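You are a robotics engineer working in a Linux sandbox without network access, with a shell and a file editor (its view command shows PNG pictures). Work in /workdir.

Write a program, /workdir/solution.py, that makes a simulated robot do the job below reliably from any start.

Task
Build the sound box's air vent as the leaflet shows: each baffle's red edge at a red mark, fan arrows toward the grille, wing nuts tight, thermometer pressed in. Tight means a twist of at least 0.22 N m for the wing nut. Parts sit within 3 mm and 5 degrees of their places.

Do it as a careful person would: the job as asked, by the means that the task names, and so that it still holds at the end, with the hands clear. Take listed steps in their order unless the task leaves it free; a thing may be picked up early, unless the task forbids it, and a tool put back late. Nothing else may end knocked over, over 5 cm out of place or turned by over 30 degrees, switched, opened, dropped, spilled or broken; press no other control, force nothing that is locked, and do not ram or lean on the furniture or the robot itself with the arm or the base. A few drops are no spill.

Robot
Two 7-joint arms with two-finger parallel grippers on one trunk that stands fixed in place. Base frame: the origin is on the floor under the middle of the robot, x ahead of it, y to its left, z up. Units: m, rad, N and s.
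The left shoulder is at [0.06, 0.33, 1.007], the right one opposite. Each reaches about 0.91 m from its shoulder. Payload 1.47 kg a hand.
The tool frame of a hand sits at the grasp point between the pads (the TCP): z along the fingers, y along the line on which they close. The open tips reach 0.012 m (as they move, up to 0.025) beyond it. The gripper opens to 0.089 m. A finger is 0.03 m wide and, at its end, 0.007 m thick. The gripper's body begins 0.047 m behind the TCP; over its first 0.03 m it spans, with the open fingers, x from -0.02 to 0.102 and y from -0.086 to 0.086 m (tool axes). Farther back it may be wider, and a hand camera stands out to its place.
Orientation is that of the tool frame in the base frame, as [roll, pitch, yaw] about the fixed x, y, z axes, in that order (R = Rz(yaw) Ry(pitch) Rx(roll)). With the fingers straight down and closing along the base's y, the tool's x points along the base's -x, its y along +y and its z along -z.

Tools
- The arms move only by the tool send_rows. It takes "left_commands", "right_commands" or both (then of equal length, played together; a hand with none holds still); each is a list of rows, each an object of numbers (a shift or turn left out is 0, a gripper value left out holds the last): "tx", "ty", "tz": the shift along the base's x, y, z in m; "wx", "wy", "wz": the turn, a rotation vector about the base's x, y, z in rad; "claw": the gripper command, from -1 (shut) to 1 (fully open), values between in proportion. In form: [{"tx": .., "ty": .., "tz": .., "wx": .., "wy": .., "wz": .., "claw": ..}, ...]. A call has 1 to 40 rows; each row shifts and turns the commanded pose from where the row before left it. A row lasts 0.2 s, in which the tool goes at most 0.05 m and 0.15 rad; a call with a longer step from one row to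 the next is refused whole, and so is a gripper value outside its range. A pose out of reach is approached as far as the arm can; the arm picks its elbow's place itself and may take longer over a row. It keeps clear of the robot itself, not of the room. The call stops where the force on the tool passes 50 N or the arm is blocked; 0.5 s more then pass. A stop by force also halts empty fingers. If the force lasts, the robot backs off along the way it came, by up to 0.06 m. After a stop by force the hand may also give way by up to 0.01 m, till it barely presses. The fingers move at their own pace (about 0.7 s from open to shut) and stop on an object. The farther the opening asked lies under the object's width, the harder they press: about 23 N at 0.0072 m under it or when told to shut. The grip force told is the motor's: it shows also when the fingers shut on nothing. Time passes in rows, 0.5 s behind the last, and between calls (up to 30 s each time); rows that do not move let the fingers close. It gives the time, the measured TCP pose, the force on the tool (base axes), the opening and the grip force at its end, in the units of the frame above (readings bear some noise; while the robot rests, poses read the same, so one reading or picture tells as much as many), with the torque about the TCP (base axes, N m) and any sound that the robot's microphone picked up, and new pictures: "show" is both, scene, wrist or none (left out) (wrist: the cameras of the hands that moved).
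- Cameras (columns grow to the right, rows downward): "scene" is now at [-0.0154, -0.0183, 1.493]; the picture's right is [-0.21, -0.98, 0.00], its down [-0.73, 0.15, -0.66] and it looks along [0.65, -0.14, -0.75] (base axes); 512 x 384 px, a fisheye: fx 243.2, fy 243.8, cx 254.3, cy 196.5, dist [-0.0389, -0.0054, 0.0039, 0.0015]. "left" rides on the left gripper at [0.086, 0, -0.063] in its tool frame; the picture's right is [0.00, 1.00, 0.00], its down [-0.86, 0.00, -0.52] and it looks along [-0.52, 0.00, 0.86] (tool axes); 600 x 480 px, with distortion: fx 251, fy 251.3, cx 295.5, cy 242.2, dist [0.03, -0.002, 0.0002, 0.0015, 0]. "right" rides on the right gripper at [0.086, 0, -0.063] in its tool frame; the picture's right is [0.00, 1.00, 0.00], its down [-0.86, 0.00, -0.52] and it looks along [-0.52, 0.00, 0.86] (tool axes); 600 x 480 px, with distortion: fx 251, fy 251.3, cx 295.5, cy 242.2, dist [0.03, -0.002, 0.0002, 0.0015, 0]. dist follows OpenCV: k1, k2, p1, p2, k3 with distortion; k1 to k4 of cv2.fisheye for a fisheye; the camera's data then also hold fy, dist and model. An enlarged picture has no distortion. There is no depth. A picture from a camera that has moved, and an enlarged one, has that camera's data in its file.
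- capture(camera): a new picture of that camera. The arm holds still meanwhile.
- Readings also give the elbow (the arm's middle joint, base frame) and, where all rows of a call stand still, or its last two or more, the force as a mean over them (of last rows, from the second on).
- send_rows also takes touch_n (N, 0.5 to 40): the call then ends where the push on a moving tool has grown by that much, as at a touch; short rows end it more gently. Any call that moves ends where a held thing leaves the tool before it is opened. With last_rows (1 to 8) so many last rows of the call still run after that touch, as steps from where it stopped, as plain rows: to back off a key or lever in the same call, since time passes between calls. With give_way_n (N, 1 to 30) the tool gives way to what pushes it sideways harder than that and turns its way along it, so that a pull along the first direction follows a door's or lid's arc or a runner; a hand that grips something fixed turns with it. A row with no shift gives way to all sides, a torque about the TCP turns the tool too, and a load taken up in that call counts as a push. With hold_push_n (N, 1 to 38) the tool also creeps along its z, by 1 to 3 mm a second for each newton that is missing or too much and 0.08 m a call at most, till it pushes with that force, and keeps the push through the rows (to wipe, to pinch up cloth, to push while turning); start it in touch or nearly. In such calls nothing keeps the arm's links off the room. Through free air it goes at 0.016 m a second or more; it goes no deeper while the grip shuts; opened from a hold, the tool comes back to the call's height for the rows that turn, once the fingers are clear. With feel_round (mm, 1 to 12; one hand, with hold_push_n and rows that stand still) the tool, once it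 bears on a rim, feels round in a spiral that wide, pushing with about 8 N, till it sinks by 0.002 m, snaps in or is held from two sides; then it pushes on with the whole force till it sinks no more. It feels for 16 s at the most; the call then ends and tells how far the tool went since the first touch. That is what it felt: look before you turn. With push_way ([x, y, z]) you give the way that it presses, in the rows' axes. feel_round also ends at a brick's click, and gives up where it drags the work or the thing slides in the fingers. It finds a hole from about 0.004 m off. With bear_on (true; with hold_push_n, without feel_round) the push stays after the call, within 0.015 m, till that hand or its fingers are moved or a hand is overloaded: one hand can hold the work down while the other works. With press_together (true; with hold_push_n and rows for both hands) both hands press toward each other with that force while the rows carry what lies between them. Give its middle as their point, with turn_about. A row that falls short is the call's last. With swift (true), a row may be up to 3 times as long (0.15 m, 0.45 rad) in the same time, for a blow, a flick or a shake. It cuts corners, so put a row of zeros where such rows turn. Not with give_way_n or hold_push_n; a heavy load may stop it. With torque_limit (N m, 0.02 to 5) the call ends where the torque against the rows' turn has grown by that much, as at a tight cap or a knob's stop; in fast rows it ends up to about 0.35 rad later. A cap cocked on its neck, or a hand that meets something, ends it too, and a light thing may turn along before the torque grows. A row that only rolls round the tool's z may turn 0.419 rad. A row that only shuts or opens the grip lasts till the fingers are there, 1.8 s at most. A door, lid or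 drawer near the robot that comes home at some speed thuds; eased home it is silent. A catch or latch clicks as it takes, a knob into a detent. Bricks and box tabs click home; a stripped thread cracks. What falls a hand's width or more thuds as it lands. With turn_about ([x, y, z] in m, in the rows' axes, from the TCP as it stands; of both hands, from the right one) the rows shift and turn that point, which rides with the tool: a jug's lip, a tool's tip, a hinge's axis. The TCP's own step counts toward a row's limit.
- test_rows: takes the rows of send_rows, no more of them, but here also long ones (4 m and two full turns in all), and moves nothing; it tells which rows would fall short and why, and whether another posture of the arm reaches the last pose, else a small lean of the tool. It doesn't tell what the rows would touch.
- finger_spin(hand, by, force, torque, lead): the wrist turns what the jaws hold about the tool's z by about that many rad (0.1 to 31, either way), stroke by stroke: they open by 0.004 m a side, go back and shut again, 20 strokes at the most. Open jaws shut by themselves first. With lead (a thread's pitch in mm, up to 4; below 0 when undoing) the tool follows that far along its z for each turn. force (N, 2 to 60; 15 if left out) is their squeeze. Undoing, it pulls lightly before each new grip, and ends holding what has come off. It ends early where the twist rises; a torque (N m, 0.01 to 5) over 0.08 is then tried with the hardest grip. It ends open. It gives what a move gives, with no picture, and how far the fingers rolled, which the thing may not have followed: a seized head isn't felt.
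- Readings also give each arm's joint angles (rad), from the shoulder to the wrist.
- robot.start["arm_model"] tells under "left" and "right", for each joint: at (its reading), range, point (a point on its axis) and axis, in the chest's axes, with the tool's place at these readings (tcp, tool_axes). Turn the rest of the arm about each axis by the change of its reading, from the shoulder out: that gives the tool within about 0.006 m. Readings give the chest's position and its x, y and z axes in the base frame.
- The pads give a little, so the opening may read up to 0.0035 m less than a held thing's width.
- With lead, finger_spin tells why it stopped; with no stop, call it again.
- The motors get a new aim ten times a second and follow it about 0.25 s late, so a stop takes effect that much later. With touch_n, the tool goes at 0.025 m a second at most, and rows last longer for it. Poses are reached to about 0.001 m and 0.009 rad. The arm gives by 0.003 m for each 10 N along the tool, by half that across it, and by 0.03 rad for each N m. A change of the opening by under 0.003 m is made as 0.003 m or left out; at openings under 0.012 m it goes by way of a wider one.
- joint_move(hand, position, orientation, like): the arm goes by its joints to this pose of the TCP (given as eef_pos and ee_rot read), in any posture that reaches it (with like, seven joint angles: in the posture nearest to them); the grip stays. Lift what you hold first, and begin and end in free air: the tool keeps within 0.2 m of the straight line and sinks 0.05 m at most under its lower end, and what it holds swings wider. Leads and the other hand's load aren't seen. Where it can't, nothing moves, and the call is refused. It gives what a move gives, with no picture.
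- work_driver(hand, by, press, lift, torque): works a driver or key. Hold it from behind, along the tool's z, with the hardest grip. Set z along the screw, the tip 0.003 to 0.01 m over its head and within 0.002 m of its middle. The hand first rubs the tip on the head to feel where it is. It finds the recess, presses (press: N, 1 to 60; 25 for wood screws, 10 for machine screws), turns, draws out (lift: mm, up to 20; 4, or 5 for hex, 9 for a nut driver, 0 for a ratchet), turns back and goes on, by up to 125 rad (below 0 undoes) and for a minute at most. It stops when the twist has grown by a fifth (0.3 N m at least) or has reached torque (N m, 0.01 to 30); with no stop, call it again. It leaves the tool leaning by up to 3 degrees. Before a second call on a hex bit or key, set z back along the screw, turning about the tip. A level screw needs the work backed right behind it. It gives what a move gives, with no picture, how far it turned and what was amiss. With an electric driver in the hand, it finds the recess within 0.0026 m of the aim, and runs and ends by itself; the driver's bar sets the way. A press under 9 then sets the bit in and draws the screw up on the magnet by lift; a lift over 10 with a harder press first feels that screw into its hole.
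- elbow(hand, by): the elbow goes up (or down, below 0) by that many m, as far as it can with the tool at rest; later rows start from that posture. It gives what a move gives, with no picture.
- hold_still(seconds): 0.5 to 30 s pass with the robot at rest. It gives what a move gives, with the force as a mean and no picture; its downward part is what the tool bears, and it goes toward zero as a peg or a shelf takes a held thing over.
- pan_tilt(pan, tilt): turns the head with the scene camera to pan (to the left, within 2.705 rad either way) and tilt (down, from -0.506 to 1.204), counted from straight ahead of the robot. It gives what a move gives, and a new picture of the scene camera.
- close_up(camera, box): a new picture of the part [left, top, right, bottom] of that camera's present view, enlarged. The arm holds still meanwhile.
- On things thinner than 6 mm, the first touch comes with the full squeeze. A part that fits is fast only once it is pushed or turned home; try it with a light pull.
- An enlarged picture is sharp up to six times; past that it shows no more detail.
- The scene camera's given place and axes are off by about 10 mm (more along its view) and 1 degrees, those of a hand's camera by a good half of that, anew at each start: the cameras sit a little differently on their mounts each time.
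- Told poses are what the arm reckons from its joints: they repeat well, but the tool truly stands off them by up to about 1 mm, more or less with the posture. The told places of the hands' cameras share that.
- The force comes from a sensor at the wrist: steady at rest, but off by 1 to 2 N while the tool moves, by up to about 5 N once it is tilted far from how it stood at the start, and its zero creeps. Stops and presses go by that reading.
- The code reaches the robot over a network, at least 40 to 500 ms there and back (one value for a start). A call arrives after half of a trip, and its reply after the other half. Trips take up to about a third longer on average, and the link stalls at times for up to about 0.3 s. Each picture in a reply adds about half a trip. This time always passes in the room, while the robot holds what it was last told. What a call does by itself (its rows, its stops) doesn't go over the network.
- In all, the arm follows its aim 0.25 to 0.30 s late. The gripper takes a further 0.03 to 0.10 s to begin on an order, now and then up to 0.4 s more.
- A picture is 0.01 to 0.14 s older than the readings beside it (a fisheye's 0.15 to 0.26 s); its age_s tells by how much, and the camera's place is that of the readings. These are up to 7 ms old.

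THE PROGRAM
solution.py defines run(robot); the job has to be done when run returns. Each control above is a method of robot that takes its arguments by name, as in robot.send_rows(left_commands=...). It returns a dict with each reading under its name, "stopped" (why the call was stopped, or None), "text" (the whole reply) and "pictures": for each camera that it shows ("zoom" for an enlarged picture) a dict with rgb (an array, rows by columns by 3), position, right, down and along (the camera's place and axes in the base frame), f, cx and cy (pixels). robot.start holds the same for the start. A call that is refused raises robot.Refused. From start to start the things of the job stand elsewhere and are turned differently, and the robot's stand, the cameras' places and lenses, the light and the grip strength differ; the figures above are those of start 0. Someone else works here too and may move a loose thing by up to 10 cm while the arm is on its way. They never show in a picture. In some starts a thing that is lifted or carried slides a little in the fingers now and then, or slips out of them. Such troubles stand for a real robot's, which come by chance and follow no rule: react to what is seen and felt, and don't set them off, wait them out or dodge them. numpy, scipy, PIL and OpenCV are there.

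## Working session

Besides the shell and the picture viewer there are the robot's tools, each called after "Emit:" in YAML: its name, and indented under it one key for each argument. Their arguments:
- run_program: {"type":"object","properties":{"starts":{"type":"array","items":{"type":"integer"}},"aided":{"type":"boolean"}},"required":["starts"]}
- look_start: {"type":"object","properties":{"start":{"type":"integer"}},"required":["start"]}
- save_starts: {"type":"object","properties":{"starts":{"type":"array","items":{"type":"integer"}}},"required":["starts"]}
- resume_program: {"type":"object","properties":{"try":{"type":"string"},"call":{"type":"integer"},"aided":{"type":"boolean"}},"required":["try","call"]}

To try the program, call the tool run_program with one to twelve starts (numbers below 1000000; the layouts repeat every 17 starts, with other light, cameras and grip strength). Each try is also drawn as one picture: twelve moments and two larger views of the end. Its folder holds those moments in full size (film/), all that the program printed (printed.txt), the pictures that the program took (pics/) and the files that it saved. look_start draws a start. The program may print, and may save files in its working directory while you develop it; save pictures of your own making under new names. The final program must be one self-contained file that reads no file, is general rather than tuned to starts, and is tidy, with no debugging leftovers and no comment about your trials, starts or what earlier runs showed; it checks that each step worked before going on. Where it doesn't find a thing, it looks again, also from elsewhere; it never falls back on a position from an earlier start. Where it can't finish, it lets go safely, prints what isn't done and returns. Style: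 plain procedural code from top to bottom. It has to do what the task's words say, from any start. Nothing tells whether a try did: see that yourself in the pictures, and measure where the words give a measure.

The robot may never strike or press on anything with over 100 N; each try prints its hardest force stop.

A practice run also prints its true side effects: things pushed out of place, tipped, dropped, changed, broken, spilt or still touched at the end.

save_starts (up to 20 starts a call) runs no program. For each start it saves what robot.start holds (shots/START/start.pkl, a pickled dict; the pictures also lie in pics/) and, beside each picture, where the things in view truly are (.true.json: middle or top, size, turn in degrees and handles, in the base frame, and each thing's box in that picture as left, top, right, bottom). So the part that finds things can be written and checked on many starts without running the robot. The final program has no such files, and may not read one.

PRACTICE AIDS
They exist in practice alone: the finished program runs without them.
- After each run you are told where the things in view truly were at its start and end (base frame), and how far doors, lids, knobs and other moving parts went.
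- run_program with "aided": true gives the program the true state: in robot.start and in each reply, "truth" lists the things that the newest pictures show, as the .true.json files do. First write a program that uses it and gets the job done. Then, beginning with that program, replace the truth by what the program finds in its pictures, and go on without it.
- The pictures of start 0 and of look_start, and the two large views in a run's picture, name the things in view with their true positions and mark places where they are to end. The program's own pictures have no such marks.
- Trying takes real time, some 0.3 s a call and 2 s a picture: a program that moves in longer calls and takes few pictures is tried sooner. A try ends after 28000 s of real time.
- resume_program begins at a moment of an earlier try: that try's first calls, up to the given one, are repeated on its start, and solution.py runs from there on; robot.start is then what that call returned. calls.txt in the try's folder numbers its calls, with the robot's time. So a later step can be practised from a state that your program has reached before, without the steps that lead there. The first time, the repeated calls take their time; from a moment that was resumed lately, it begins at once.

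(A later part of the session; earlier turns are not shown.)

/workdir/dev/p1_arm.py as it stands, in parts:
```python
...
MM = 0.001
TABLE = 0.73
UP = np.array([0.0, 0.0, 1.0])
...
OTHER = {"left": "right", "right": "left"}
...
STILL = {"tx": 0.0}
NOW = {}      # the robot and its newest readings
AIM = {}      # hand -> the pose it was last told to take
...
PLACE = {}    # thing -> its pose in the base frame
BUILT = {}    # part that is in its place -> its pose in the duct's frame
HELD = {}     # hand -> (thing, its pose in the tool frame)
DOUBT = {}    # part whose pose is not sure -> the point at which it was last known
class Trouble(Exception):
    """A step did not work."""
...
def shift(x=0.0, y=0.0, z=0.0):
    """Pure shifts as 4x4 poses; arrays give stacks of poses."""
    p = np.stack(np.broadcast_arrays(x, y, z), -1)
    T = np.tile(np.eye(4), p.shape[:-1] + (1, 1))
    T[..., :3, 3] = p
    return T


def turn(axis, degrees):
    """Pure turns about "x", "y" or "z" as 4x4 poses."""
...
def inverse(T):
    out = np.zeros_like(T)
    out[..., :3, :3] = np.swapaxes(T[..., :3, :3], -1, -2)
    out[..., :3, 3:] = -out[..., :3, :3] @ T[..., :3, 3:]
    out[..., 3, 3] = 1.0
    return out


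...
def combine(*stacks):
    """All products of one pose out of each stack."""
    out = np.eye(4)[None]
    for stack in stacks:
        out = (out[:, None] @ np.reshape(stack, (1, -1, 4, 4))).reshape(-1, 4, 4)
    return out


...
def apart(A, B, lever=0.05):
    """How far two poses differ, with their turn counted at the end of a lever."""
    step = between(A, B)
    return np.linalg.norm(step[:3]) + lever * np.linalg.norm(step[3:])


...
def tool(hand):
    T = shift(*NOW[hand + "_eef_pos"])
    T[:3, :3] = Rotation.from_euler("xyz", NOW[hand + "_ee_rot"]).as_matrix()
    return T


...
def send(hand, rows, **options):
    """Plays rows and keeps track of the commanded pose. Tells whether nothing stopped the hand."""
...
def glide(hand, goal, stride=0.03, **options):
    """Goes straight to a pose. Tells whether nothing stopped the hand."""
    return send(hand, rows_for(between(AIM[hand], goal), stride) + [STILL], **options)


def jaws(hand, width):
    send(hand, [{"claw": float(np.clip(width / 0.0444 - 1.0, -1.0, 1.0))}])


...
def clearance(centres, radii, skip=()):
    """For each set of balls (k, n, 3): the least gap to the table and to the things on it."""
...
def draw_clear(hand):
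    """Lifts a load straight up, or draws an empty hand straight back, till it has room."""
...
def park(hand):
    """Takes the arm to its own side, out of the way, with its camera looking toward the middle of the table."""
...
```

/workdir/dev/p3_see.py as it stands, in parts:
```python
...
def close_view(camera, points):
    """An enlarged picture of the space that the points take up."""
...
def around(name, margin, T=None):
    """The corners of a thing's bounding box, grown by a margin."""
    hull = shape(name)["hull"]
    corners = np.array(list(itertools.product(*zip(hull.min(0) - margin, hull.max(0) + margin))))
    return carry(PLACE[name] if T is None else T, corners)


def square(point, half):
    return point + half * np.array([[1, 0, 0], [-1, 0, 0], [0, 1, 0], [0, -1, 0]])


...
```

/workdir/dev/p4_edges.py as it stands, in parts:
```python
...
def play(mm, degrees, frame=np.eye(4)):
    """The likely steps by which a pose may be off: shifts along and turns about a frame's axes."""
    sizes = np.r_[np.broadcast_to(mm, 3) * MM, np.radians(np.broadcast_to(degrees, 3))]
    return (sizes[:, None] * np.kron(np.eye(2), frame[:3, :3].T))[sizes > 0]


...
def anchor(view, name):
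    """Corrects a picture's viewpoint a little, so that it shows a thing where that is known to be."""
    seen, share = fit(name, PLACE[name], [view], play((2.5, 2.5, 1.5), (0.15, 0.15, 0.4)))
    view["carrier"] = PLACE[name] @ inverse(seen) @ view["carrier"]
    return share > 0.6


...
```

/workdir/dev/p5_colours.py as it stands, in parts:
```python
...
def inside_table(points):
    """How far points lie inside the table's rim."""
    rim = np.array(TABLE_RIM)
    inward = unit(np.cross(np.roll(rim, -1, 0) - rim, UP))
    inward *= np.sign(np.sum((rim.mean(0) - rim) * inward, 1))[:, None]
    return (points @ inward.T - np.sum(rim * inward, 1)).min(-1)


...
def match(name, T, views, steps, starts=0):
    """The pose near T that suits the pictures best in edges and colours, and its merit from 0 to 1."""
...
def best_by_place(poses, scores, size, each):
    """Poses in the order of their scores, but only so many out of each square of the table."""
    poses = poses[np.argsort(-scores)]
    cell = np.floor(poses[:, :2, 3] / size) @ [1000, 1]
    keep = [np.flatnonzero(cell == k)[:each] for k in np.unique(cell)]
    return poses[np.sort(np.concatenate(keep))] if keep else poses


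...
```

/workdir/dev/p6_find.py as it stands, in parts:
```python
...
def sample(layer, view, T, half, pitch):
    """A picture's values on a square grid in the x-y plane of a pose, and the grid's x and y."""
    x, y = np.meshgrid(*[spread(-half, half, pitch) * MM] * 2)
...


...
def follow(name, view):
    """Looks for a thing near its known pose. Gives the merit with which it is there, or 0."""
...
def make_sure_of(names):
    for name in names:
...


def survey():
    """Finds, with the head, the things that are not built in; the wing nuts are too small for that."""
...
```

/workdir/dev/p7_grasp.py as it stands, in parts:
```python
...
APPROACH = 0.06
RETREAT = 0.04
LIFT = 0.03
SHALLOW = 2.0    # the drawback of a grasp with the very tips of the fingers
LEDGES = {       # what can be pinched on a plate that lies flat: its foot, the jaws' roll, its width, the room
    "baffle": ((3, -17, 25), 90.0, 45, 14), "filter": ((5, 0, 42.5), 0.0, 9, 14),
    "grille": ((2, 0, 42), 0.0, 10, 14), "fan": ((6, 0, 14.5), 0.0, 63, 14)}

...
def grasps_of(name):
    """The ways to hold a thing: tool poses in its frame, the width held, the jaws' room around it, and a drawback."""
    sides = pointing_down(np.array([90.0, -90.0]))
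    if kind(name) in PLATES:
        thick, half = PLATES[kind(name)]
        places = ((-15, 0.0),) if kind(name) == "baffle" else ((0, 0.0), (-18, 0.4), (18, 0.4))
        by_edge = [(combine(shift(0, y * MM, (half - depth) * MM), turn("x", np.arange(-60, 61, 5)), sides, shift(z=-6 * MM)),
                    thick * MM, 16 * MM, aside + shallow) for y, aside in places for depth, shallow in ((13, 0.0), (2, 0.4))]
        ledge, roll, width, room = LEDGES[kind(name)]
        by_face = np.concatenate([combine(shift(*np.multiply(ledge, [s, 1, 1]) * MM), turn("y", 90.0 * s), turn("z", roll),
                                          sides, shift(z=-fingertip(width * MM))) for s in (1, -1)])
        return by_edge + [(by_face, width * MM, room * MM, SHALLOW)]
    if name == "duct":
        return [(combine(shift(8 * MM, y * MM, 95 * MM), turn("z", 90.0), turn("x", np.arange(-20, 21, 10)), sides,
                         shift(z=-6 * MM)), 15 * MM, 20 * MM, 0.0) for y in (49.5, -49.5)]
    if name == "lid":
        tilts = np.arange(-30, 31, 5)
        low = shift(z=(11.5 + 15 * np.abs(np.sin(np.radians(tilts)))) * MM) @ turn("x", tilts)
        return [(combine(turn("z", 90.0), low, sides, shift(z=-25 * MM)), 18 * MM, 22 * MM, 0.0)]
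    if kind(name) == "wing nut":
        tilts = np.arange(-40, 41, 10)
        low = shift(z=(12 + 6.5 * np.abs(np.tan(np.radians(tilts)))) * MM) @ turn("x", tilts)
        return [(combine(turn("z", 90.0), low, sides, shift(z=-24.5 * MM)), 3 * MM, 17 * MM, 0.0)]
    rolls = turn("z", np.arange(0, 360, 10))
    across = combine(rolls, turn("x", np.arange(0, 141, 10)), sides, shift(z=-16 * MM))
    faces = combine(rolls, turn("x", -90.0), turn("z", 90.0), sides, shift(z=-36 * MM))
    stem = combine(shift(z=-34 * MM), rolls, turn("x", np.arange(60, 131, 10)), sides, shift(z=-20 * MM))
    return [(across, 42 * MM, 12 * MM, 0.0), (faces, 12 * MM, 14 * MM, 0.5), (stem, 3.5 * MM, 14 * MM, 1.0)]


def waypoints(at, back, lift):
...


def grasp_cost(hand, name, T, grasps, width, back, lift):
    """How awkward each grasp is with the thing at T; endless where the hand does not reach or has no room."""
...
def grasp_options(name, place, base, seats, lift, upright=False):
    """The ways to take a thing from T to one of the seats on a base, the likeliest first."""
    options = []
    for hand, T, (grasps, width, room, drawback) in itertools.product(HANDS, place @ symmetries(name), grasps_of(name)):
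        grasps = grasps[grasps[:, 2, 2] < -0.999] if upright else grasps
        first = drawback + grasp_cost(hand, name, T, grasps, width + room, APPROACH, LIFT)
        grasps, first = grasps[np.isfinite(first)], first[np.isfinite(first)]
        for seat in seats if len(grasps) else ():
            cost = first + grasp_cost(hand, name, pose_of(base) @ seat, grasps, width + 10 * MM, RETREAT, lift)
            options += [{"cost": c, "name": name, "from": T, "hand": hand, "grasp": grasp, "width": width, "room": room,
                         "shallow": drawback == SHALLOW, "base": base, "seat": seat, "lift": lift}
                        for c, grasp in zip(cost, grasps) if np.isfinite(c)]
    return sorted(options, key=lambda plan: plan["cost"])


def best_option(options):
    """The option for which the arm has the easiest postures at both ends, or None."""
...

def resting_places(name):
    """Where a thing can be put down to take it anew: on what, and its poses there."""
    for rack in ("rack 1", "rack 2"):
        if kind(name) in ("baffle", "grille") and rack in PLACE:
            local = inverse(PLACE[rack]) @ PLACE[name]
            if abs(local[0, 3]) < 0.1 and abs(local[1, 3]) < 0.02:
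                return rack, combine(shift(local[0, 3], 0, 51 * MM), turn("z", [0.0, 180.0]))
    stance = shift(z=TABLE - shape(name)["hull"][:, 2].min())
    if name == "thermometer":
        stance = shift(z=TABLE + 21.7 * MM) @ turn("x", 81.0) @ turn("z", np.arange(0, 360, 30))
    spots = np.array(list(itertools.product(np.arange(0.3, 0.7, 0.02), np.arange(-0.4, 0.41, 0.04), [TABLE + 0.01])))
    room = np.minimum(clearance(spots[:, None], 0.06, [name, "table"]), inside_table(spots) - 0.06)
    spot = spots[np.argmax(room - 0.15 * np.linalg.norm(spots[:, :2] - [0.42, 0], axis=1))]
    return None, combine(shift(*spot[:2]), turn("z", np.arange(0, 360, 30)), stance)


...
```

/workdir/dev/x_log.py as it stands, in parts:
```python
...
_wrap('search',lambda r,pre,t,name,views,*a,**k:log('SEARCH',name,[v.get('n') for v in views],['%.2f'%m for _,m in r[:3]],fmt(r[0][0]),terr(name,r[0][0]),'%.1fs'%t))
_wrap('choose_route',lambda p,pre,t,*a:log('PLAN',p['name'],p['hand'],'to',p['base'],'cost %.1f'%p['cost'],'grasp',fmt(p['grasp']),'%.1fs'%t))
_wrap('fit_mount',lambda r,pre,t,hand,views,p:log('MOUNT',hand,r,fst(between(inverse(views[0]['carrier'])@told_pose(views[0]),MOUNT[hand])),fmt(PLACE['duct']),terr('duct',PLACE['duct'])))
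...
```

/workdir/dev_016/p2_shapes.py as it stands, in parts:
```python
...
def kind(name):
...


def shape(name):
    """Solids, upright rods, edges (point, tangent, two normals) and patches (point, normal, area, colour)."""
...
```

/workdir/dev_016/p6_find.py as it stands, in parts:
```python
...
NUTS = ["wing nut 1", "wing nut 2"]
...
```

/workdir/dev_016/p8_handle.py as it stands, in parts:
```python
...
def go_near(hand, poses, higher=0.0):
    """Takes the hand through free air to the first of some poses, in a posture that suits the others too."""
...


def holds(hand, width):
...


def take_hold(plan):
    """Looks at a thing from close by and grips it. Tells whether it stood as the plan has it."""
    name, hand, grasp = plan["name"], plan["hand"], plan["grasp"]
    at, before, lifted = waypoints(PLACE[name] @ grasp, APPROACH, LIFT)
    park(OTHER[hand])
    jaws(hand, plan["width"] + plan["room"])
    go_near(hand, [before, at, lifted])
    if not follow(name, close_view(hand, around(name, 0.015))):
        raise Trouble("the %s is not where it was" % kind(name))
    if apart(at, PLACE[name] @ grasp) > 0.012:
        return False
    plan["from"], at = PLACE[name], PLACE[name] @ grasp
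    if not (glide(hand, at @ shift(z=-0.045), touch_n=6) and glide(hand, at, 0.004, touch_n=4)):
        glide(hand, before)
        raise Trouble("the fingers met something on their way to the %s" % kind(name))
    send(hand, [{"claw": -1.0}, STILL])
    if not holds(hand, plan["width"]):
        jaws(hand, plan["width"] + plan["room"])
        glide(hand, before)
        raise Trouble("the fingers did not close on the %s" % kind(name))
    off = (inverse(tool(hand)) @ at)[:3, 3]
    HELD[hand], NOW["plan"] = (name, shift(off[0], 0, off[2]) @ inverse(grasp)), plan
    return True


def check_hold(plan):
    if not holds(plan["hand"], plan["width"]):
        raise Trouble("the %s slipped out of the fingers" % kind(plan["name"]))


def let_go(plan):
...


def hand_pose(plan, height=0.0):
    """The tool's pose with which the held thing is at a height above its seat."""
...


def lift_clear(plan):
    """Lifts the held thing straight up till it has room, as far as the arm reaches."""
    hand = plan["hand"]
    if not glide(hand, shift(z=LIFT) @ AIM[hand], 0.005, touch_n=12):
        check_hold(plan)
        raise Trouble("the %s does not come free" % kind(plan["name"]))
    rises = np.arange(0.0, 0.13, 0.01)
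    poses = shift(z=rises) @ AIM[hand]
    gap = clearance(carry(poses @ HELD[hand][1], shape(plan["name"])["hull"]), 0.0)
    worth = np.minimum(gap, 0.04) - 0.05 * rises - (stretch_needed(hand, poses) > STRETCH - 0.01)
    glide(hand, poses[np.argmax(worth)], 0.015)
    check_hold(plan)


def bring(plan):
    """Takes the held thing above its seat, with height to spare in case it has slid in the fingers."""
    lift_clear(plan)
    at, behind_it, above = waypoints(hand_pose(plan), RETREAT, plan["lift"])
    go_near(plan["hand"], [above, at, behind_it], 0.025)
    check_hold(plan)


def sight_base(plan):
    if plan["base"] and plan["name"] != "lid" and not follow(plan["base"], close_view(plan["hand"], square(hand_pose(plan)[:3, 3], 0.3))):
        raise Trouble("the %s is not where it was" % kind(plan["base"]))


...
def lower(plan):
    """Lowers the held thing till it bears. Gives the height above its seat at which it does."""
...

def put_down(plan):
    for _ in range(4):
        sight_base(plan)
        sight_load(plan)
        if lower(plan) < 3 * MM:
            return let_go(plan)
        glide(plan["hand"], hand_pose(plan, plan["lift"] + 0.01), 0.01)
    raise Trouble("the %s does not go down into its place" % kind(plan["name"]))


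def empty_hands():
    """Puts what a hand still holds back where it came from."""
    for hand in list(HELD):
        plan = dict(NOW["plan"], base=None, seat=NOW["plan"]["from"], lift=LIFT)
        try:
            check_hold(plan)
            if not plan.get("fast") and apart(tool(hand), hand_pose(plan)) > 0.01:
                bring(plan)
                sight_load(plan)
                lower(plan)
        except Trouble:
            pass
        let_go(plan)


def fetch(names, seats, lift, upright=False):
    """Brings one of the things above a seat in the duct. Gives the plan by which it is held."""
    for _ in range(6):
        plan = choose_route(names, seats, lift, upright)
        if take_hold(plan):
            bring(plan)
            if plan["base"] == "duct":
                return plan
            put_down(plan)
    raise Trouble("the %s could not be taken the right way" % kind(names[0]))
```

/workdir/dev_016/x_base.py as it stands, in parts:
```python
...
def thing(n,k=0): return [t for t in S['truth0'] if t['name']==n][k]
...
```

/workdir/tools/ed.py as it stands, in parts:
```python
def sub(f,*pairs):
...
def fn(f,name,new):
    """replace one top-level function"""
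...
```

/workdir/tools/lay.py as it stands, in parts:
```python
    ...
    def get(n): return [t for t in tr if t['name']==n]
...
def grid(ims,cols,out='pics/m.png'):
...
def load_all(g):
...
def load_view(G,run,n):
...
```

```bash
cd /workdir; cat > /tmp/a.py <<'E'
import sys;sys.path.insert(0,'tools')
from lay import *
G=load_all(globals())
v=load_view(G,'017_start2',138);T=PLACE['fan'].copy()
ims=[]
for n in (134,138):
    v=load_view(G,'017_start2',n)
    s=np.sign(T[2,0])
    im,x,y=sample(v['rgb'],v,T@shift(x=.0125*s)@turn('y',90.),55,0.2)
    im=np.clip(im*2.5,0,255).astype(np.uint8)[:,:,::-1].copy()
    for k in range(-50,51,10):
        p=int((k+55)/.2);cv2.line(im,(p,0),(p,8),(0,255,255));cv2.line(im,(0,p),(8,p),(0,255,255));cv2.line(im,(p,272),(p,278),(0,255,255));cv2.line(im,(272,p),(278,p),(0,255,255))
    ims.append(im)
grid(ims,2)
E
python3 /tmp/a.py
```

```text
(no output)
```

View /workdir/pics/m.png

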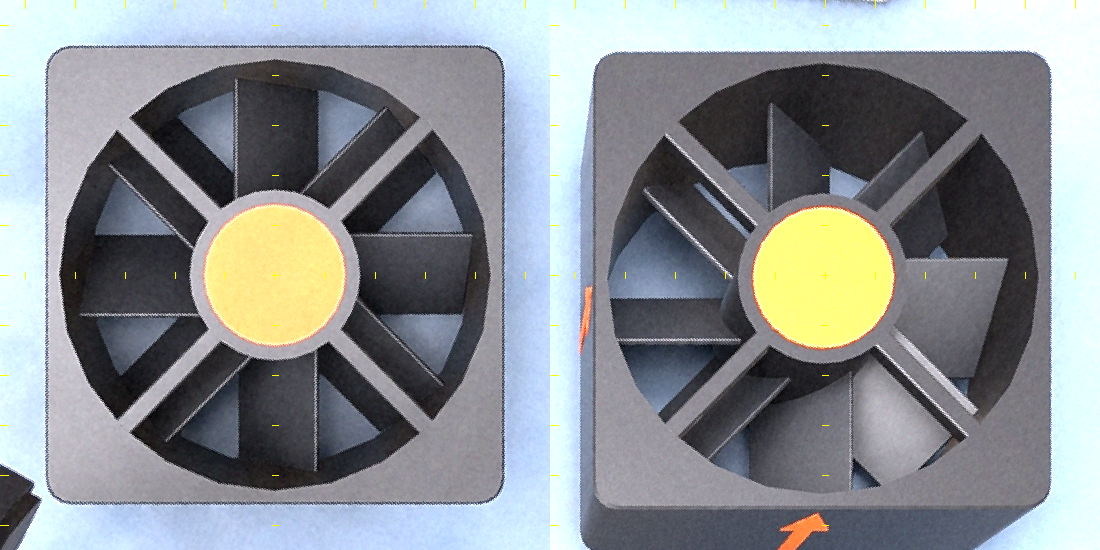

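```bash
cd /workdir; grep -n "sight_load" runs/016_start0/solution.py; grep -h "fit anchor" runs/016_*/log.txt | awk '{print $6,$9}' | sort | awk '{k=$1; n[k]++; if($2<0.6) b[k]++} END{for(k in n) print k,n[k],b[k]}'; for s in 2 3 8 11 12 16 0; do echo == $s; awk '/STEP 8/,/STEP 9/' runs/016_start$s/log.txt | grep "fit anchor\|sight_load\|LOWER" | cut -c1-170; done; cat tools/stat.py
```

```text
1412:def sight_load(plan):
1439:        sight_load(plan)
1454:                sight_load(plan)
[('l', 46 
[('r', 24 
[('s', 70 1
== 2
[254 609] fit anchor duct [('l', 254)] share 0.92 d (0.2 -0.2 -0.8 | -0.1 0.1 -0.0) ERR(0.4 0.1 -0.5 yaw -0 tilt 0/0)
[255 609] fit anchor duct [('s', 255)] share 0.94 d (-1.0 -0.1 -0.2 | 0.0 -0.0 0.0) ERR(-0.9 0.1 0.0 yaw -0 tilt 0/0)
[255 609] fit sight_load lid [('r', 253), ('l', 254), ('s', 255)] share 0.96 d (0.1 0.0 0.5 | -0.2 0.1 0.2) ERR(-0.5 0.3 0.8 yaw 0 tilt 0/0)
[257 620] LOWER lid 0.1
== 3
[289 714] fit anchor duct [('l', 289)] share 0.91 d (-0.8 0.2 1.0 | -0.3 -0.0 -0.1) ERR(-0.2 0.3 0.8 yaw -0 tilt 0/0)
[290 714] fit anchor duct [('s', 290)] share 0.87 d (-0.3 0.0 0.1 | -0.0 -0.0 0.6) ERR(0.3 -0.1 -0.0 yaw 1 tilt 0/0)
[290 714] fit sight_load lid [('r', 288), ('l', 289), ('s', 290)] share 0.98 d (-0.4 -0.2 -0.6 | 0.1 0.2 0.0) ERR(0.7 -0.2 -0.2 yaw -0 tilt 0/0)
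[292 725] LOWER lid -0.2
== 8
[240 557] fit anchor duct [('l', 240)] share 0.87 d (0.2 -0.1 1.2 | 0.1 -0.2 0.2) ERR(0.2 0.4 0.8 yaw 1 tilt 0/0)
[241 557] fit anchor duct [('s', 241)] share 0.94 d (0.4 -0.8 -0.2 | 0.0 -0.0 0.0) ERR(0.5 -0.3 -0.6 yaw 0 tilt 0/0)
[241 557] fit sight_load lid [('r', 239), ('l', 240), ('s', 241)] share 0.95 d (-0.1 0.1 -0.6 | -0.1 -0.0 -0.2) ERR(0.4 1.0 -0.6 yaw -1 tilt 0/0)
[243 566] LOWER lid -0.1
== 11
[247 501] fit anchor duct [('l', 247)] share 0.88 d (-4.0 -0.8 -2.9 | 0.2 -0.0 0.1) ERR(-4.6 -2.1 -3.3 yaw -0 tilt 0/0)
[248 501] fit anchor duct [('s', 248)] share 0.96 d (0.6 1.3 0.0 | -0.0 -0.0 0.7) ERR(-0.1 0.1 -0.5 yaw 0 tilt 0/0)
[248 501] fit sight_load lid [('r', 246), ('l', 247), ('s', 248)] share 0.93 d (-0.5 -1.3 -0.7 | -0.2 -0.1 -0.5) ERR(-0.3 -1.6 -0.6 yaw -0 tilt 0/0)
[250 508] LOWER lid 0.0
== 12
[249 648] fit anchor duct [('l', 249)] share 0.91 d (0.9 0.5 0.1 | -0.3 0.1 -0.0) ERR(1.1 1.2 -0.2 yaw -0 tilt 0/0)
[250 648] fit anchor duct [('s', 250)] share 0.96 d (-1.2 -0.2 0.4 | -0.0 -0.0 -0.1) ERR(-1.1 0.3 0.2 yaw -0 tilt 0/0)
[250 648] fit sight_load lid [('r', 248), ('l', 249), ('s', 250)] share 0.96 d (0.1 -0.1 0.0 | 0.2 0.1 0.1) ERR(0.1 0.6 -0.1 yaw 0 tilt 0/0)
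[252 657] LOWER lid 0.7
== 16
[331 594] fit anchor duct [('l', 331)] share 0.90 d (-2.4 -0.5 -0.8 | 0.0 -0.1 0.0) ERR(-3.3 -1.1 -1.2 yaw -1 tilt 0/0)
[332 594] fit anchor duct [('s', 332)] share 0.94 d (0.1 0.2 0.4 | 0.0 -0.0 -0.0) ERR(-0.7 -0.4 -0.1 yaw -1 tilt 0/0)
[332 594] fit sight_load lid [('r', 330), ('l', 331), ('s', 332)] share 0.95 d (-0.5 -0.6 0.1 | 0.4 0.1 -0.3) ERR(-1.0 -0.5 -0.3 yaw -1 tilt 0/1)
[334 601] LOWER lid 0.5
== 0
[281 703] fit anchor duct [('l', 281)] share 0.73 d (-3.2 -2.1 -1.4 | 0.0 -0.0 0.0) ERR(-3.6 -0.3 -1.5 yaw -1 tilt 0/0)
[282 703] fit anchor duct [('s', 282)] share 0.91 d (-1.0 -1.4 0.1 | -0.0 -0.0 0.3) ERR(-1.4 0.5 0.0 yaw -0 tilt 0/0)
[282 703] fit sight_load lid [('r', 280), ('l', 281), ('s', 282)] share 0.95 d (-0.2 1.7 -6.6 | -0.1 -0.3 -0.1) ERR(-0.5 1.7 0.9 yaw 0 tilt 1/0)
[284 711] LOWER lid 0.6
import sys,re,glob,collections,numpy as np
D=collections.defaultdict(list)
for f in sum([glob.glob(f'runs/{a}/log.txt') for a in sys.argv[1:]],[]):
    last=None
    for l in open(f):
        m=re.search(r"fit (\w+) ([a-z ]+?)( \d)? \[\('(\w)'.*share ([\d.]+) d .*?\)(?: ERR\(([-\d.]+) ([-\d.]+) ([-\d.]+))?",l)
        if m:
            last=m;e=np.linalg.norm([float(x) for x in m.groups()[5:8]]) if m[6] else 0
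            if m[1]!='follow': D[m[1],m[2],'s' if m[4]=='s' else 'h'].append((float(m[5]),1,e))
        elif 'FOLLOW' in l and 'True' in l: D['follow',last[2],'s' if last[4]=='s' else 'h'].append((float(last[5]),float(l.split()[-1]),e))
for k,v in sorted(D.items()):
    v=np.array(v);p=lambda x:np.percentile(x,(0,10,50)).round(2)
    print(*k,len(v),'share',p(v[:,0]),'merit',p(v[:,0]*v[:,1]),'err',np.percentile(v[:,2],(50,90,100)).round(1))
```

```bash
cd /workdir; grep -n -B3 -A2 "left the\|no longer\|slipped\|leaves" runs/016_start3/log.txt runs/016_start15/log.txt runs/014_start*/log.txt | cut -c1-260 | head -50; grep -h "STOP" runs/016_*/log.txt | sed 's/.*STOP //; s/[0-9.]\+/N/g' | sort | uniq -c | sort -rn | cut -c1-220
```

```text
runs/016_start3/log.txt-202-[97 245]   . send_ r {'touch_n': 12} (581.6 -654.4 847.6 | -179.8 -0.2 176.5) F [0.4, 0.1, -0.9] M [-0.02, 0.05, -0.02] w 24.8 g 27.5  
runs/016_start3/log.txt-203-[98 246]   . send_ r  (581.2 -654.0 857.8 | -179.8 -0.3 176.5) F [0.0, 0.1, -1.1] M [-0.01, 0.01, 0.0] w 24.8 g 27.6  
runs/016_start3/log.txt-204-[99 248]   . joint r  (580.1 -654.8 997.3 | -179.8 -0.3 176.6) F [-0.3, 0.6, -1.0] M [-0.08, -0.04, -0.01] w 24.8 g 28.1  
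runs/016_start3/log.txt:205:[100 250]   . joint r  (609.4 -598.4 994.6 | 179.8 0.2 -165.7) F [2.6, 4.0, -0.5] M [-0.41, 0.27, 0.0] w 0.0 g 17.2 STOP stopped (right hand): the held thing left the tool thud
runs/016_start3/log.txt:206:[100 250] TROUBLE the right arm was stopped: stopped (right hand): the held thing left the tool; the commanded pose is now the measured one
runs/016_start3/log.txt:207:[100 250] TROUBLE the fan slipped out of the fingers
runs/016_start3/log.txt-208-[101 252]   . send_ r  (605.5 -605.2 993.8 | -180.0 -0.1 -166.5) F [-0.1, 0.1, 0.1] M [-0.02, -0.01, -0.01] w 34.8 g 0.0  
runs/016_start3/log.txt-209-[102 254]   . send_ r  (605.6 -605.5 1034.5 | -179.9 -0.1 -166.6) F [0.0, 0.1, -0.3] M [-0.02, -0.01, 0.0] w 34.8 g 0.1  
--
runs/016_start15/log.txt-206-[99 254]   . send_ r {'touch_n': 12} (466.3 -513.1 848.6 | 179.9 0.0 -165.9) F [-0.2, 0.2, -1.4] M [-0.03, -0.03, -0.01] w 24.3 g 27.5  
runs/016_start15/log.txt-207-[100 256]   . send_ r  (466.4 -513.3 879.1 | 179.9 0.0 -165.9) F [-0.1, -0.1, -1.5] M [0.01, -0.01, -0.01] w 24.3 g 28.2  
runs/016_start15/log.txt-208-[101 259]   . joint r  (466.2 -512.9 939.3 | 179.9 0.0 -165.9) F [0.2, -0.1, -1.2] M [0.01, 0.02, 0.0] w 24.3 g 27.9  
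runs/016_start15/log.txt:209:[102 261]   . joint r  (534.6 -435.1 960.2 | -179.7 -0.5 -130.7) F [0.5, 5.4, -0.3] M [-0.5, 0.01, -0.03] w 0.0 g 17.5 STOP stopped (right hand): the held thing left the tool 
runs/016_start15/log.txt:210:[102 261] TROUBLE the right arm was stopped: stopped (right hand): the held thing left the tool; the commanded pose is now the measured one
runs/016_start15/log.txt:211:[102 261] TROUBLE the fan slipped out of the fingers
runs/016_start15/log.txt-212-[103 262]   . send_ r  (531.5 -444.0 960.3 | -179.6 -0.7 -132.0) F [-0.4, 0.0, -0.2] M [0.0, -0.05, 0.0] w 34.7 g 0.1  
runs/016_start15/log.txt-213-[104 265]   . send_ r  (531.7 -443.7 1000.1 | -179.6 -0.7 -132.0) F [-0.2, 0.1, -0.8] M [0.0, -0.02, 0.0] w 34.7 g 0.1  
     76 stopped in row N (right hand): the force on the tool changed by as much as was asked; the commanded pose now lies on the row's line, as far along as the tool got 
     11 stopped in row N (left hand): the force on the tool changed by as much as was asked; the commanded pose now lies on the row's line, as far along as the tool got 
     10 stopped in row N (right hand): the torque grew by the amount asked 
      3 stopped in row N (left hand): the torque grew by the amount asked 
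      3 stopped (right hand): the held thing left the tool 
      1 stopped in row N (right hand): the held thing left the tool 
      1 stopped (right hand): the held thing left the tool thud
```

```bash
cd /workdir; grep -n "TROUBLE\|left the tool" runs/016_*/log.txt runs/014_*/log.txt | sed 's/runs.//; s/log.txt://' | cut -c1-150 | awk -F: 'c[$1]++<5'; sed -n '/^def sight_stud/,/^def caught/p' runs/016_start0/solution.py
```

```text
016_start0/526:[319 784] TROUBLE the wing nut does not go down into its place
016_start0/746:[485 1123] TROUBLE the wing nut does not go down into its place
016_start0/834:[544 1234] TROUBLE the wing nut does not go down into its place
016_start0/925:[602 1344] TROUBLE the wing nut does not go down into its place
016_start0/1015:[659 1452] TROUBLE the wing nut does not go down into its place
016_start0/1074:[696 1519]   . send_ r {'touch_n': 12} (758.5 -456.4 849.4 | 179.9 -20.2 14.1) F [-1.6, -1.1, -0.3] M [0.17, -0.24, 0.03] w 0.0 g 18.4
016_start0/1075:[696 1519] TROUBLE the wing nut slipped out of the fingers
016_start0/1076:[696 1519] TROUBLE the wing nut slipped out of the fingers
016_start0/1158:[746 1614] TROUBLE the wing nut does not go down into its place
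016_start11/550:[367 715] TROUBLE the wing nut is not where it was
016_start12/561:[373 929] TROUBLE the fingers did not close on the wing nut
016_start15/209:[102 261]   . joint r  (534.6 -435.1 960.2 | -179.7 -0.5 -130.7) F [0.5, 5.4, -0.3] M [-0.5, 0.01, -0.03] w 0.0 g 17.5 STOP stopped (r
016_start15/210:[102 261] TROUBLE the right arm was stopped: stopped (right hand): the held thing left the tool; the commanded pose is now the measure
016_start15/211:[102 261] TROUBLE the fan slipped out of the fingers
016_start15/290:[127 317] TROUBLE the fan is not where it was
016_start15/503:[238 555] TROUBLE no loose fan is to be seen
016_start15/706:[343 802] TROUBLE no loose fan is to be seen
016_start15/797:[375 863] TROUBLE the fan is not where it was
016_start15/908:[413 958] TROUBLE the fan is not where it was
016_start16/346:[194 376] TROUBLE the baffle is not where it was
016_start16/404:[219 409] TROUBLE the baffle is not where it was
016_start16/462:[244 444] TROUBLE the baffle is not where it was
016_start3/205:[100 250]   . joint r  (609.4 -598.4 994.6 | 179.8 0.2 -165.7) F [2.6, 4.0, -0.5] M [-0.41, 0.27, 0.0] w 0.0 g 17.2 STOP stopped (right
016_start3/206:[100 250] TROUBLE the right arm was stopped: stopped (right hand): the held thing left the tool; the commanded pose is now the measured
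016_start3/207:[100 250] TROUBLE the fan slipped out of the fingers
016_start5/276:[149 350]   . joint r  (671.0 10.3 875.9 | 179.2 -25.6 7.0) F [4.2, -5.3, 2.0] M [0.46, 0.45, 0.21] w 22.0 g 0.0 STOP stopped (right ha
016_start5/277:[149 350] TROUBLE the right arm was stopped: stopped (right hand): the held thing left the tool; the commanded pose is now the measured
016_start5/363:[187 426] TROUBLE the duct is not where it was
016_start5/453:[230 505] TROUBLE the duct is not where it was
016_start5/542:[274 606] TROUBLE the duct is not where it was
016_start5/636:[322 704] TROUBLE the duct is not where it was
016_start5/738:[370 798] TROUBLE the duct is not where it was
016_start9/252:[134 326]   . joint r  (695.9 -145.6 921.8 | -179.8 -36.5 1.7) F [2.2, -5.8, 2.4] M [0.42, 0.21, 0.28] w 22.0 g 0.1 STOP stopped (right
016_start9/253:[134 326] TROUBLE the right arm was stopped: stopped (right hand): the held thing left the tool; the commanded pose is now the measured
016_start9/444:[208 494] TROUBLE no hand can bring the baffle to its place
016_start9/532:[237 585] TROUBLE no hand can bring the baffle to its place
016_start9/740:[347 810] TROUBLE no hand can bring the baffle to its place
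016_start9/928:[451 1050] TROUBLE no hand can bring the baffle to its place
016_start9/1069:[518 1178] TROUBLE no hand can bring the baffle to its place
016_start9/1272:[629 1421] TROUBLE no hand can bring the baffle to its place
014_start0/44:[27 46] TROUBLE the left camera's pictures of the duct do not agree
014_start2/44:[27 46] TROUBLE the left camera's pictures of the duct do not agree
014_start3/44:[27 54] TROUBLE the left camera's pictures of the duct do not agree
014_start4/434:[270 446] TROUBLE no free way for the left arm
014_start4/774:[543 895] TROUBLE no free way for the right arm
014_start4/824:[575 944] TROUBLE no free way for the right arm
014_start4/874:[607 993] TROUBLE no free way for the right arm
014_start4/924:[639 1041] TROUBLE no free way for the right arm
014_start6/280:[160 296] TROUBLE the grille does not go down into its place
014_start6/614:[391 724] TROUBLE the wing nut does not find its stud
014_start6/832:[572 1053] TROUBLE the wing nut does not find its stud
014_start6/954:[655 1187] TROUBLE the wing nut is not where it was
014_start6/1058:[722 1297] TROUBLE the wing nut is not where it was
014_start6/1146:[773 1389] TROUBLE the wing nut is not where it was
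014_start7/386:[237 437] TROUBLE no free way for the right arm
014_start7/452:[275 496] TROUBLE no free way for the right arm
014_start7/518:[313 557] TROUBLE no free way for the right arm
014_start7/584:[351 615] TROUBLE no free way for the right arm
def sight_stud(plan):
    """Where a stud's top is, by two pictures half a turn of the wrist apart."""
    hand = plan["hand"]
    glide(hand, hand_pose(plan, plan["lift"]))
    roll(hand, np.pi / 2 - wrist_angle(hand))
    sight_base(plan)
    stud = PLACE["duct"] @ plan["seat"]
    views = [close_view(hand, around("stud", 0.01, stud))]
    roll(hand, -np.pi)
    views.append(close_view(hand, around("stud", 0.01, stud)))
    return fit("stud", stud, views, play(1.0, 0))[0]


def caught(hand):
```

```bash
cd /workdir; cat > /tmp/e.py <<'E'
import sys;sys.path.insert(0,'tools')
from ed import *
sub('p7_grasp.py','''LEDGES = {       # what can be pinched on a plate that lies flat: its foot, the jaws' roll, its width, the room
    "baffle": ((3, -17, 25), 90.0, 45, 14), "filter": ((5, 0, 42.5), 0.0, 9, 14),
    "grille": ((2, 0, 42), 0.0, 10, 14), "fan": ((6, 0, 14.5), 0.0, 63, 14)}''',
'''LEDGES = {       # what can be pinched on a plate that lies flat: where the tips go, the jaws' roll and its width
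    "baffle": ((3, -17, 28), 90.0, 45), "filter": ((4.3, 0, 42.5), 0.0, 9),
    "grille": ((0.3, 0, 42), 0.0, 10), "fan": ((6.5, 0, 43), 0.0, 6)}''',
'ledge, roll, width, room = LEDGES','ledge, roll, width = LEDGES',
'(by_face, width * MM, room * MM, SHALLOW)','(by_face, width * MM, 14 * MM, SHALLOW)',
'''        first = drawback + grasp_cost(hand, name, T, grasps, width + room, APPROACH, LIFT)
''','''        first = drawback + (apart(T, place) > MM) + grasp_cost(hand, name, T, grasps, width + room, APPROACH, LIFT)
''',
'"""The ways to take a thing from T to one','"""The ways to take a thing from a place to one')
fn('p7_grasp.py','resting_places','''
def resting_places(name):
    """For each of some free spots on the table: the poses in which a thing can be put down there."""
    stance = shift(z=TABLE - shape(name)["hull"][:, 2].min())
    if name == "thermometer":
        stance = shift(z=TABLE + 21.7 * MM) @ turn("x", 81.0) @ turn("z", np.arange(0, 360, 30))
    spots = np.array(list(itertools.product(np.arange(0.3, 0.7, 0.02), np.arange(-0.7, 0.61, 0.04), [0.0])))
    room = np.minimum(clearance(spots[:, None] + (TABLE + 0.01) * UP, 0.06, [name, "table"]), inside_table(spots) - 0.06)
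    worth = room - 0.15 * np.linalg.norm(spots - [0.42, 0, 0], axis=1)
    spots = best_by_place(shift(*spots[room > 0].T), worth[room > 0], 0.12, 1)
    return [combine(spot, turn("z", np.arange(0, 360, 30)), stance) for spot in spots[:3 if name == "thermometer" else 25]]
''')
fn('p7_grasp.py','choose_route','''
def routes_by(name, rests, seats, lift, upright):
    """A few plans that put a thing down in one of the resting poses, from which it can be taken to a seat."""
    options, plans = grasp_options(name, PLACE[name], None, rests, LIFT), []
    while options and len(plans) < 4:
        rest_pose = options[0]["seat"]
        plan = best_option([option for option in options if np.array_equal(option["seat"], rest_pose)])
        options = [option for option in options if not np.array_equal(option["seat"], rest_pose)]
        onward = plan and best_option(grasp_options(name, rest_pose, "duct", seats, lift, upright))
        if onward:
            plans.append(dict(plan, cost=plan["cost"] + onward["cost"]))
    return plans


def choose_route(names, seats, lift, upright):
    """A plan for one of the things: straight to a seat in the duct or, failing that, to a resting place."""
    loose = [name for name in names if name not in BUILT]
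    plans = [best_option(grasp_options(name, PLACE[name], "duct", seats, lift, upright)) for name in loose]
    plans = [plan for plan in plans if plan]
    for name in loose if not plans else ():
        for rests in resting_places(name):
            plans += routes_by(name, rests, seats, lift, upright) if len(plans) < 4 else []
    if not plans:
        raise Trouble("no hand can bring the %s to its place" % kind(names[0]))
    return min(plans, key=lambda plan: plan["cost"])
''')

fn('p8_handle.py','take_hold','''
def take_hold(plan):
    """Looks at a thing from close by and grips it. Tells whether it stood as the plan has it."""
    name, hand, grasp = plan["name"], plan["hand"], plan["grasp"]
    PLACE[name], NOW["plan"] = plan["from"], plan
    at, before, lifted = waypoints(PLACE[name] @ grasp, APPROACH, LIFT)
    park(OTHER[hand])
    draw_clear(hand)
    jaws(hand, plan["width"] + plan["room"])
    go_near(hand, [before, at, lifted])
    if not follow(name, close_view(hand, around(name, 0.015))):
        raise Trouble("the %s is not where it was" % kind(name))
    if apart(at, PLACE[name] @ grasp) > 0.012:
        return False
    plan["from"], at = PLACE[name], PLACE[name] @ grasp
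    if glide(hand, at @ shift(z=-0.045), touch_n=6):
        glide(hand, at, 0.004, touch_n=4)
    if apart(tool(hand), at, 0.0) > 3 * MM:
        glide(hand, at @ shift(z=-APPROACH))
        raise Trouble("the fingers met something on their way to the %s" % kind(name))
    send(hand, [{"claw": -1.0}, STILL])
    if not holds(hand, plan["width"]):
        jaws(hand, plan["width"] + plan["room"])
        glide(hand, at @ shift(z=-APPROACH))
        raise Trouble("the fingers did not close on the %s" % kind(name))
    off = (inverse(tool(hand)) @ at)[:3, 3]
    HELD[hand] = name, shift(off[0], 0, off[2]) @ inverse(grasp)
    return True
''')
fn('p8_handle.py','lift_clear','')
fn('p8_handle.py','bring','''
def bring(plan):
    """Lifts the held thing and takes it above its seat, with height to spare in case it has slid in the fingers."""
    hand = plan["hand"]
    free = glide(hand, shift(z=LIFT) @ AIM[hand], 0.005, touch_n=12)
    check_hold(plan)
    if not free:
        raise Trouble("the %s does not come free" % kind(plan["name"]))
    at, behind_it, above = waypoints(hand_pose(plan), RETREAT, plan["lift"])
    go_near(hand, [above, at, behind_it], 0.025)
    check_hold(plan)
''')
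fn('p8_handle.py','sight_base','''
def sight_duct(plan):
    """Checks where the duct stands under the held thing. If it has been moved, finds it and goes there."""
    for _ in range(3):
        if plan["name"] == "lid":
            there = anchor(close_view("scene", around("duct", 0.03)), "duct")
        else:
            there = follow("duct", close_view(plan["hand"], square(hand_pose(plan)[:3, 3], 0.3)))
        if there:
            return
        survey()
        bring(plan)
    raise Trouble("the duct is not where it was")
''')
fn('p8_handle.py','sight_load','''
def sight_load(plan):
    """Measures how the held thing sits in the fingers, unless they hide it."""
    name, hand = plan["name"], plan["hand"]
    if name in NUTS:
        return
    views = [close_view(hand, around(name, 0.025))]
    for camera in (OTHER[hand], "scene") if plan["base"] else ():
        view = close_view(camera, np.r_[around(name, 0.03), around("duct", 0.0)])
        if anchor(view, "duct"):
            views.append(view)
    sag = 5.0 if plan["shallow"] else 0.6
    T, merit = match(name, PLACE[name], views, play((3, 0.4, 3), (sag, 3, 0.6), tool(hand)))
    if merit < 0.75:
        slid, more = match(name, shift(z=-6 * MM) @ T, views, play((8, 0.4, 10), (sag, 8, 0.6), tool(hand)), 12)
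        T = slid if more > merit + 0.06 else T
    HELD[hand] = name, inverse(tool(hand)) @ T
''')
fn('p8_handle.py','put_down','''
def put_down(plan):
    for _ in range(4):
        if plan["base"]:
            sight_duct(plan)
        sight_load(plan)
        if lower(plan) < (3 if plan["base"] else 10) * MM:
            return let_go(plan)
        glide(plan["hand"], hand_pose(plan, plan["lift"] + 0.01), 0.01)
    raise Trouble("the %s does not go down into its place" % kind(plan["name"]))
''')
fn('p8_handle.py','empty_hands','''
def empty_hands():
    """Puts what a hand still holds back where it came from."""
    for hand in list(HELD):
        plan = dict(NOW["plan"], base=None, seat=NOW["plan"]["from"], lift=LIFT)
        try:
            check_hold(plan)
            if not plan.get("fast") and apart(tool(hand), hand_pose(plan)) > 0.01:
                bring(plan)
                put_down(plan)
        except Trouble:
            if holds(hand, plan["width"]) and apart(tool(hand), hand_pose(plan)) < 0.1:
                glide(hand, hand_pose(plan, -3 * MM), 0.003, touch_n=5)
        if hand in HELD:
            if not holds(hand, plan["width"]):
                DOUBT[plan["name"]] = PLACE.pop(plan["name"])[:3, 3]
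            let_go(plan)
''')
sub('p8_handle.py','''    for _ in range(6):
        plan = choose_route''','''    for _ in range(6):
        make_sure_of(names)
        plan = choose_route''')
sub('p9_job.py','    sight_base(plan)\n','    sight_duct(plan)\n')
E
python3 /tmp/e.py; tools/mk.sh dev/x_log.py
```

```text
(no output)
```

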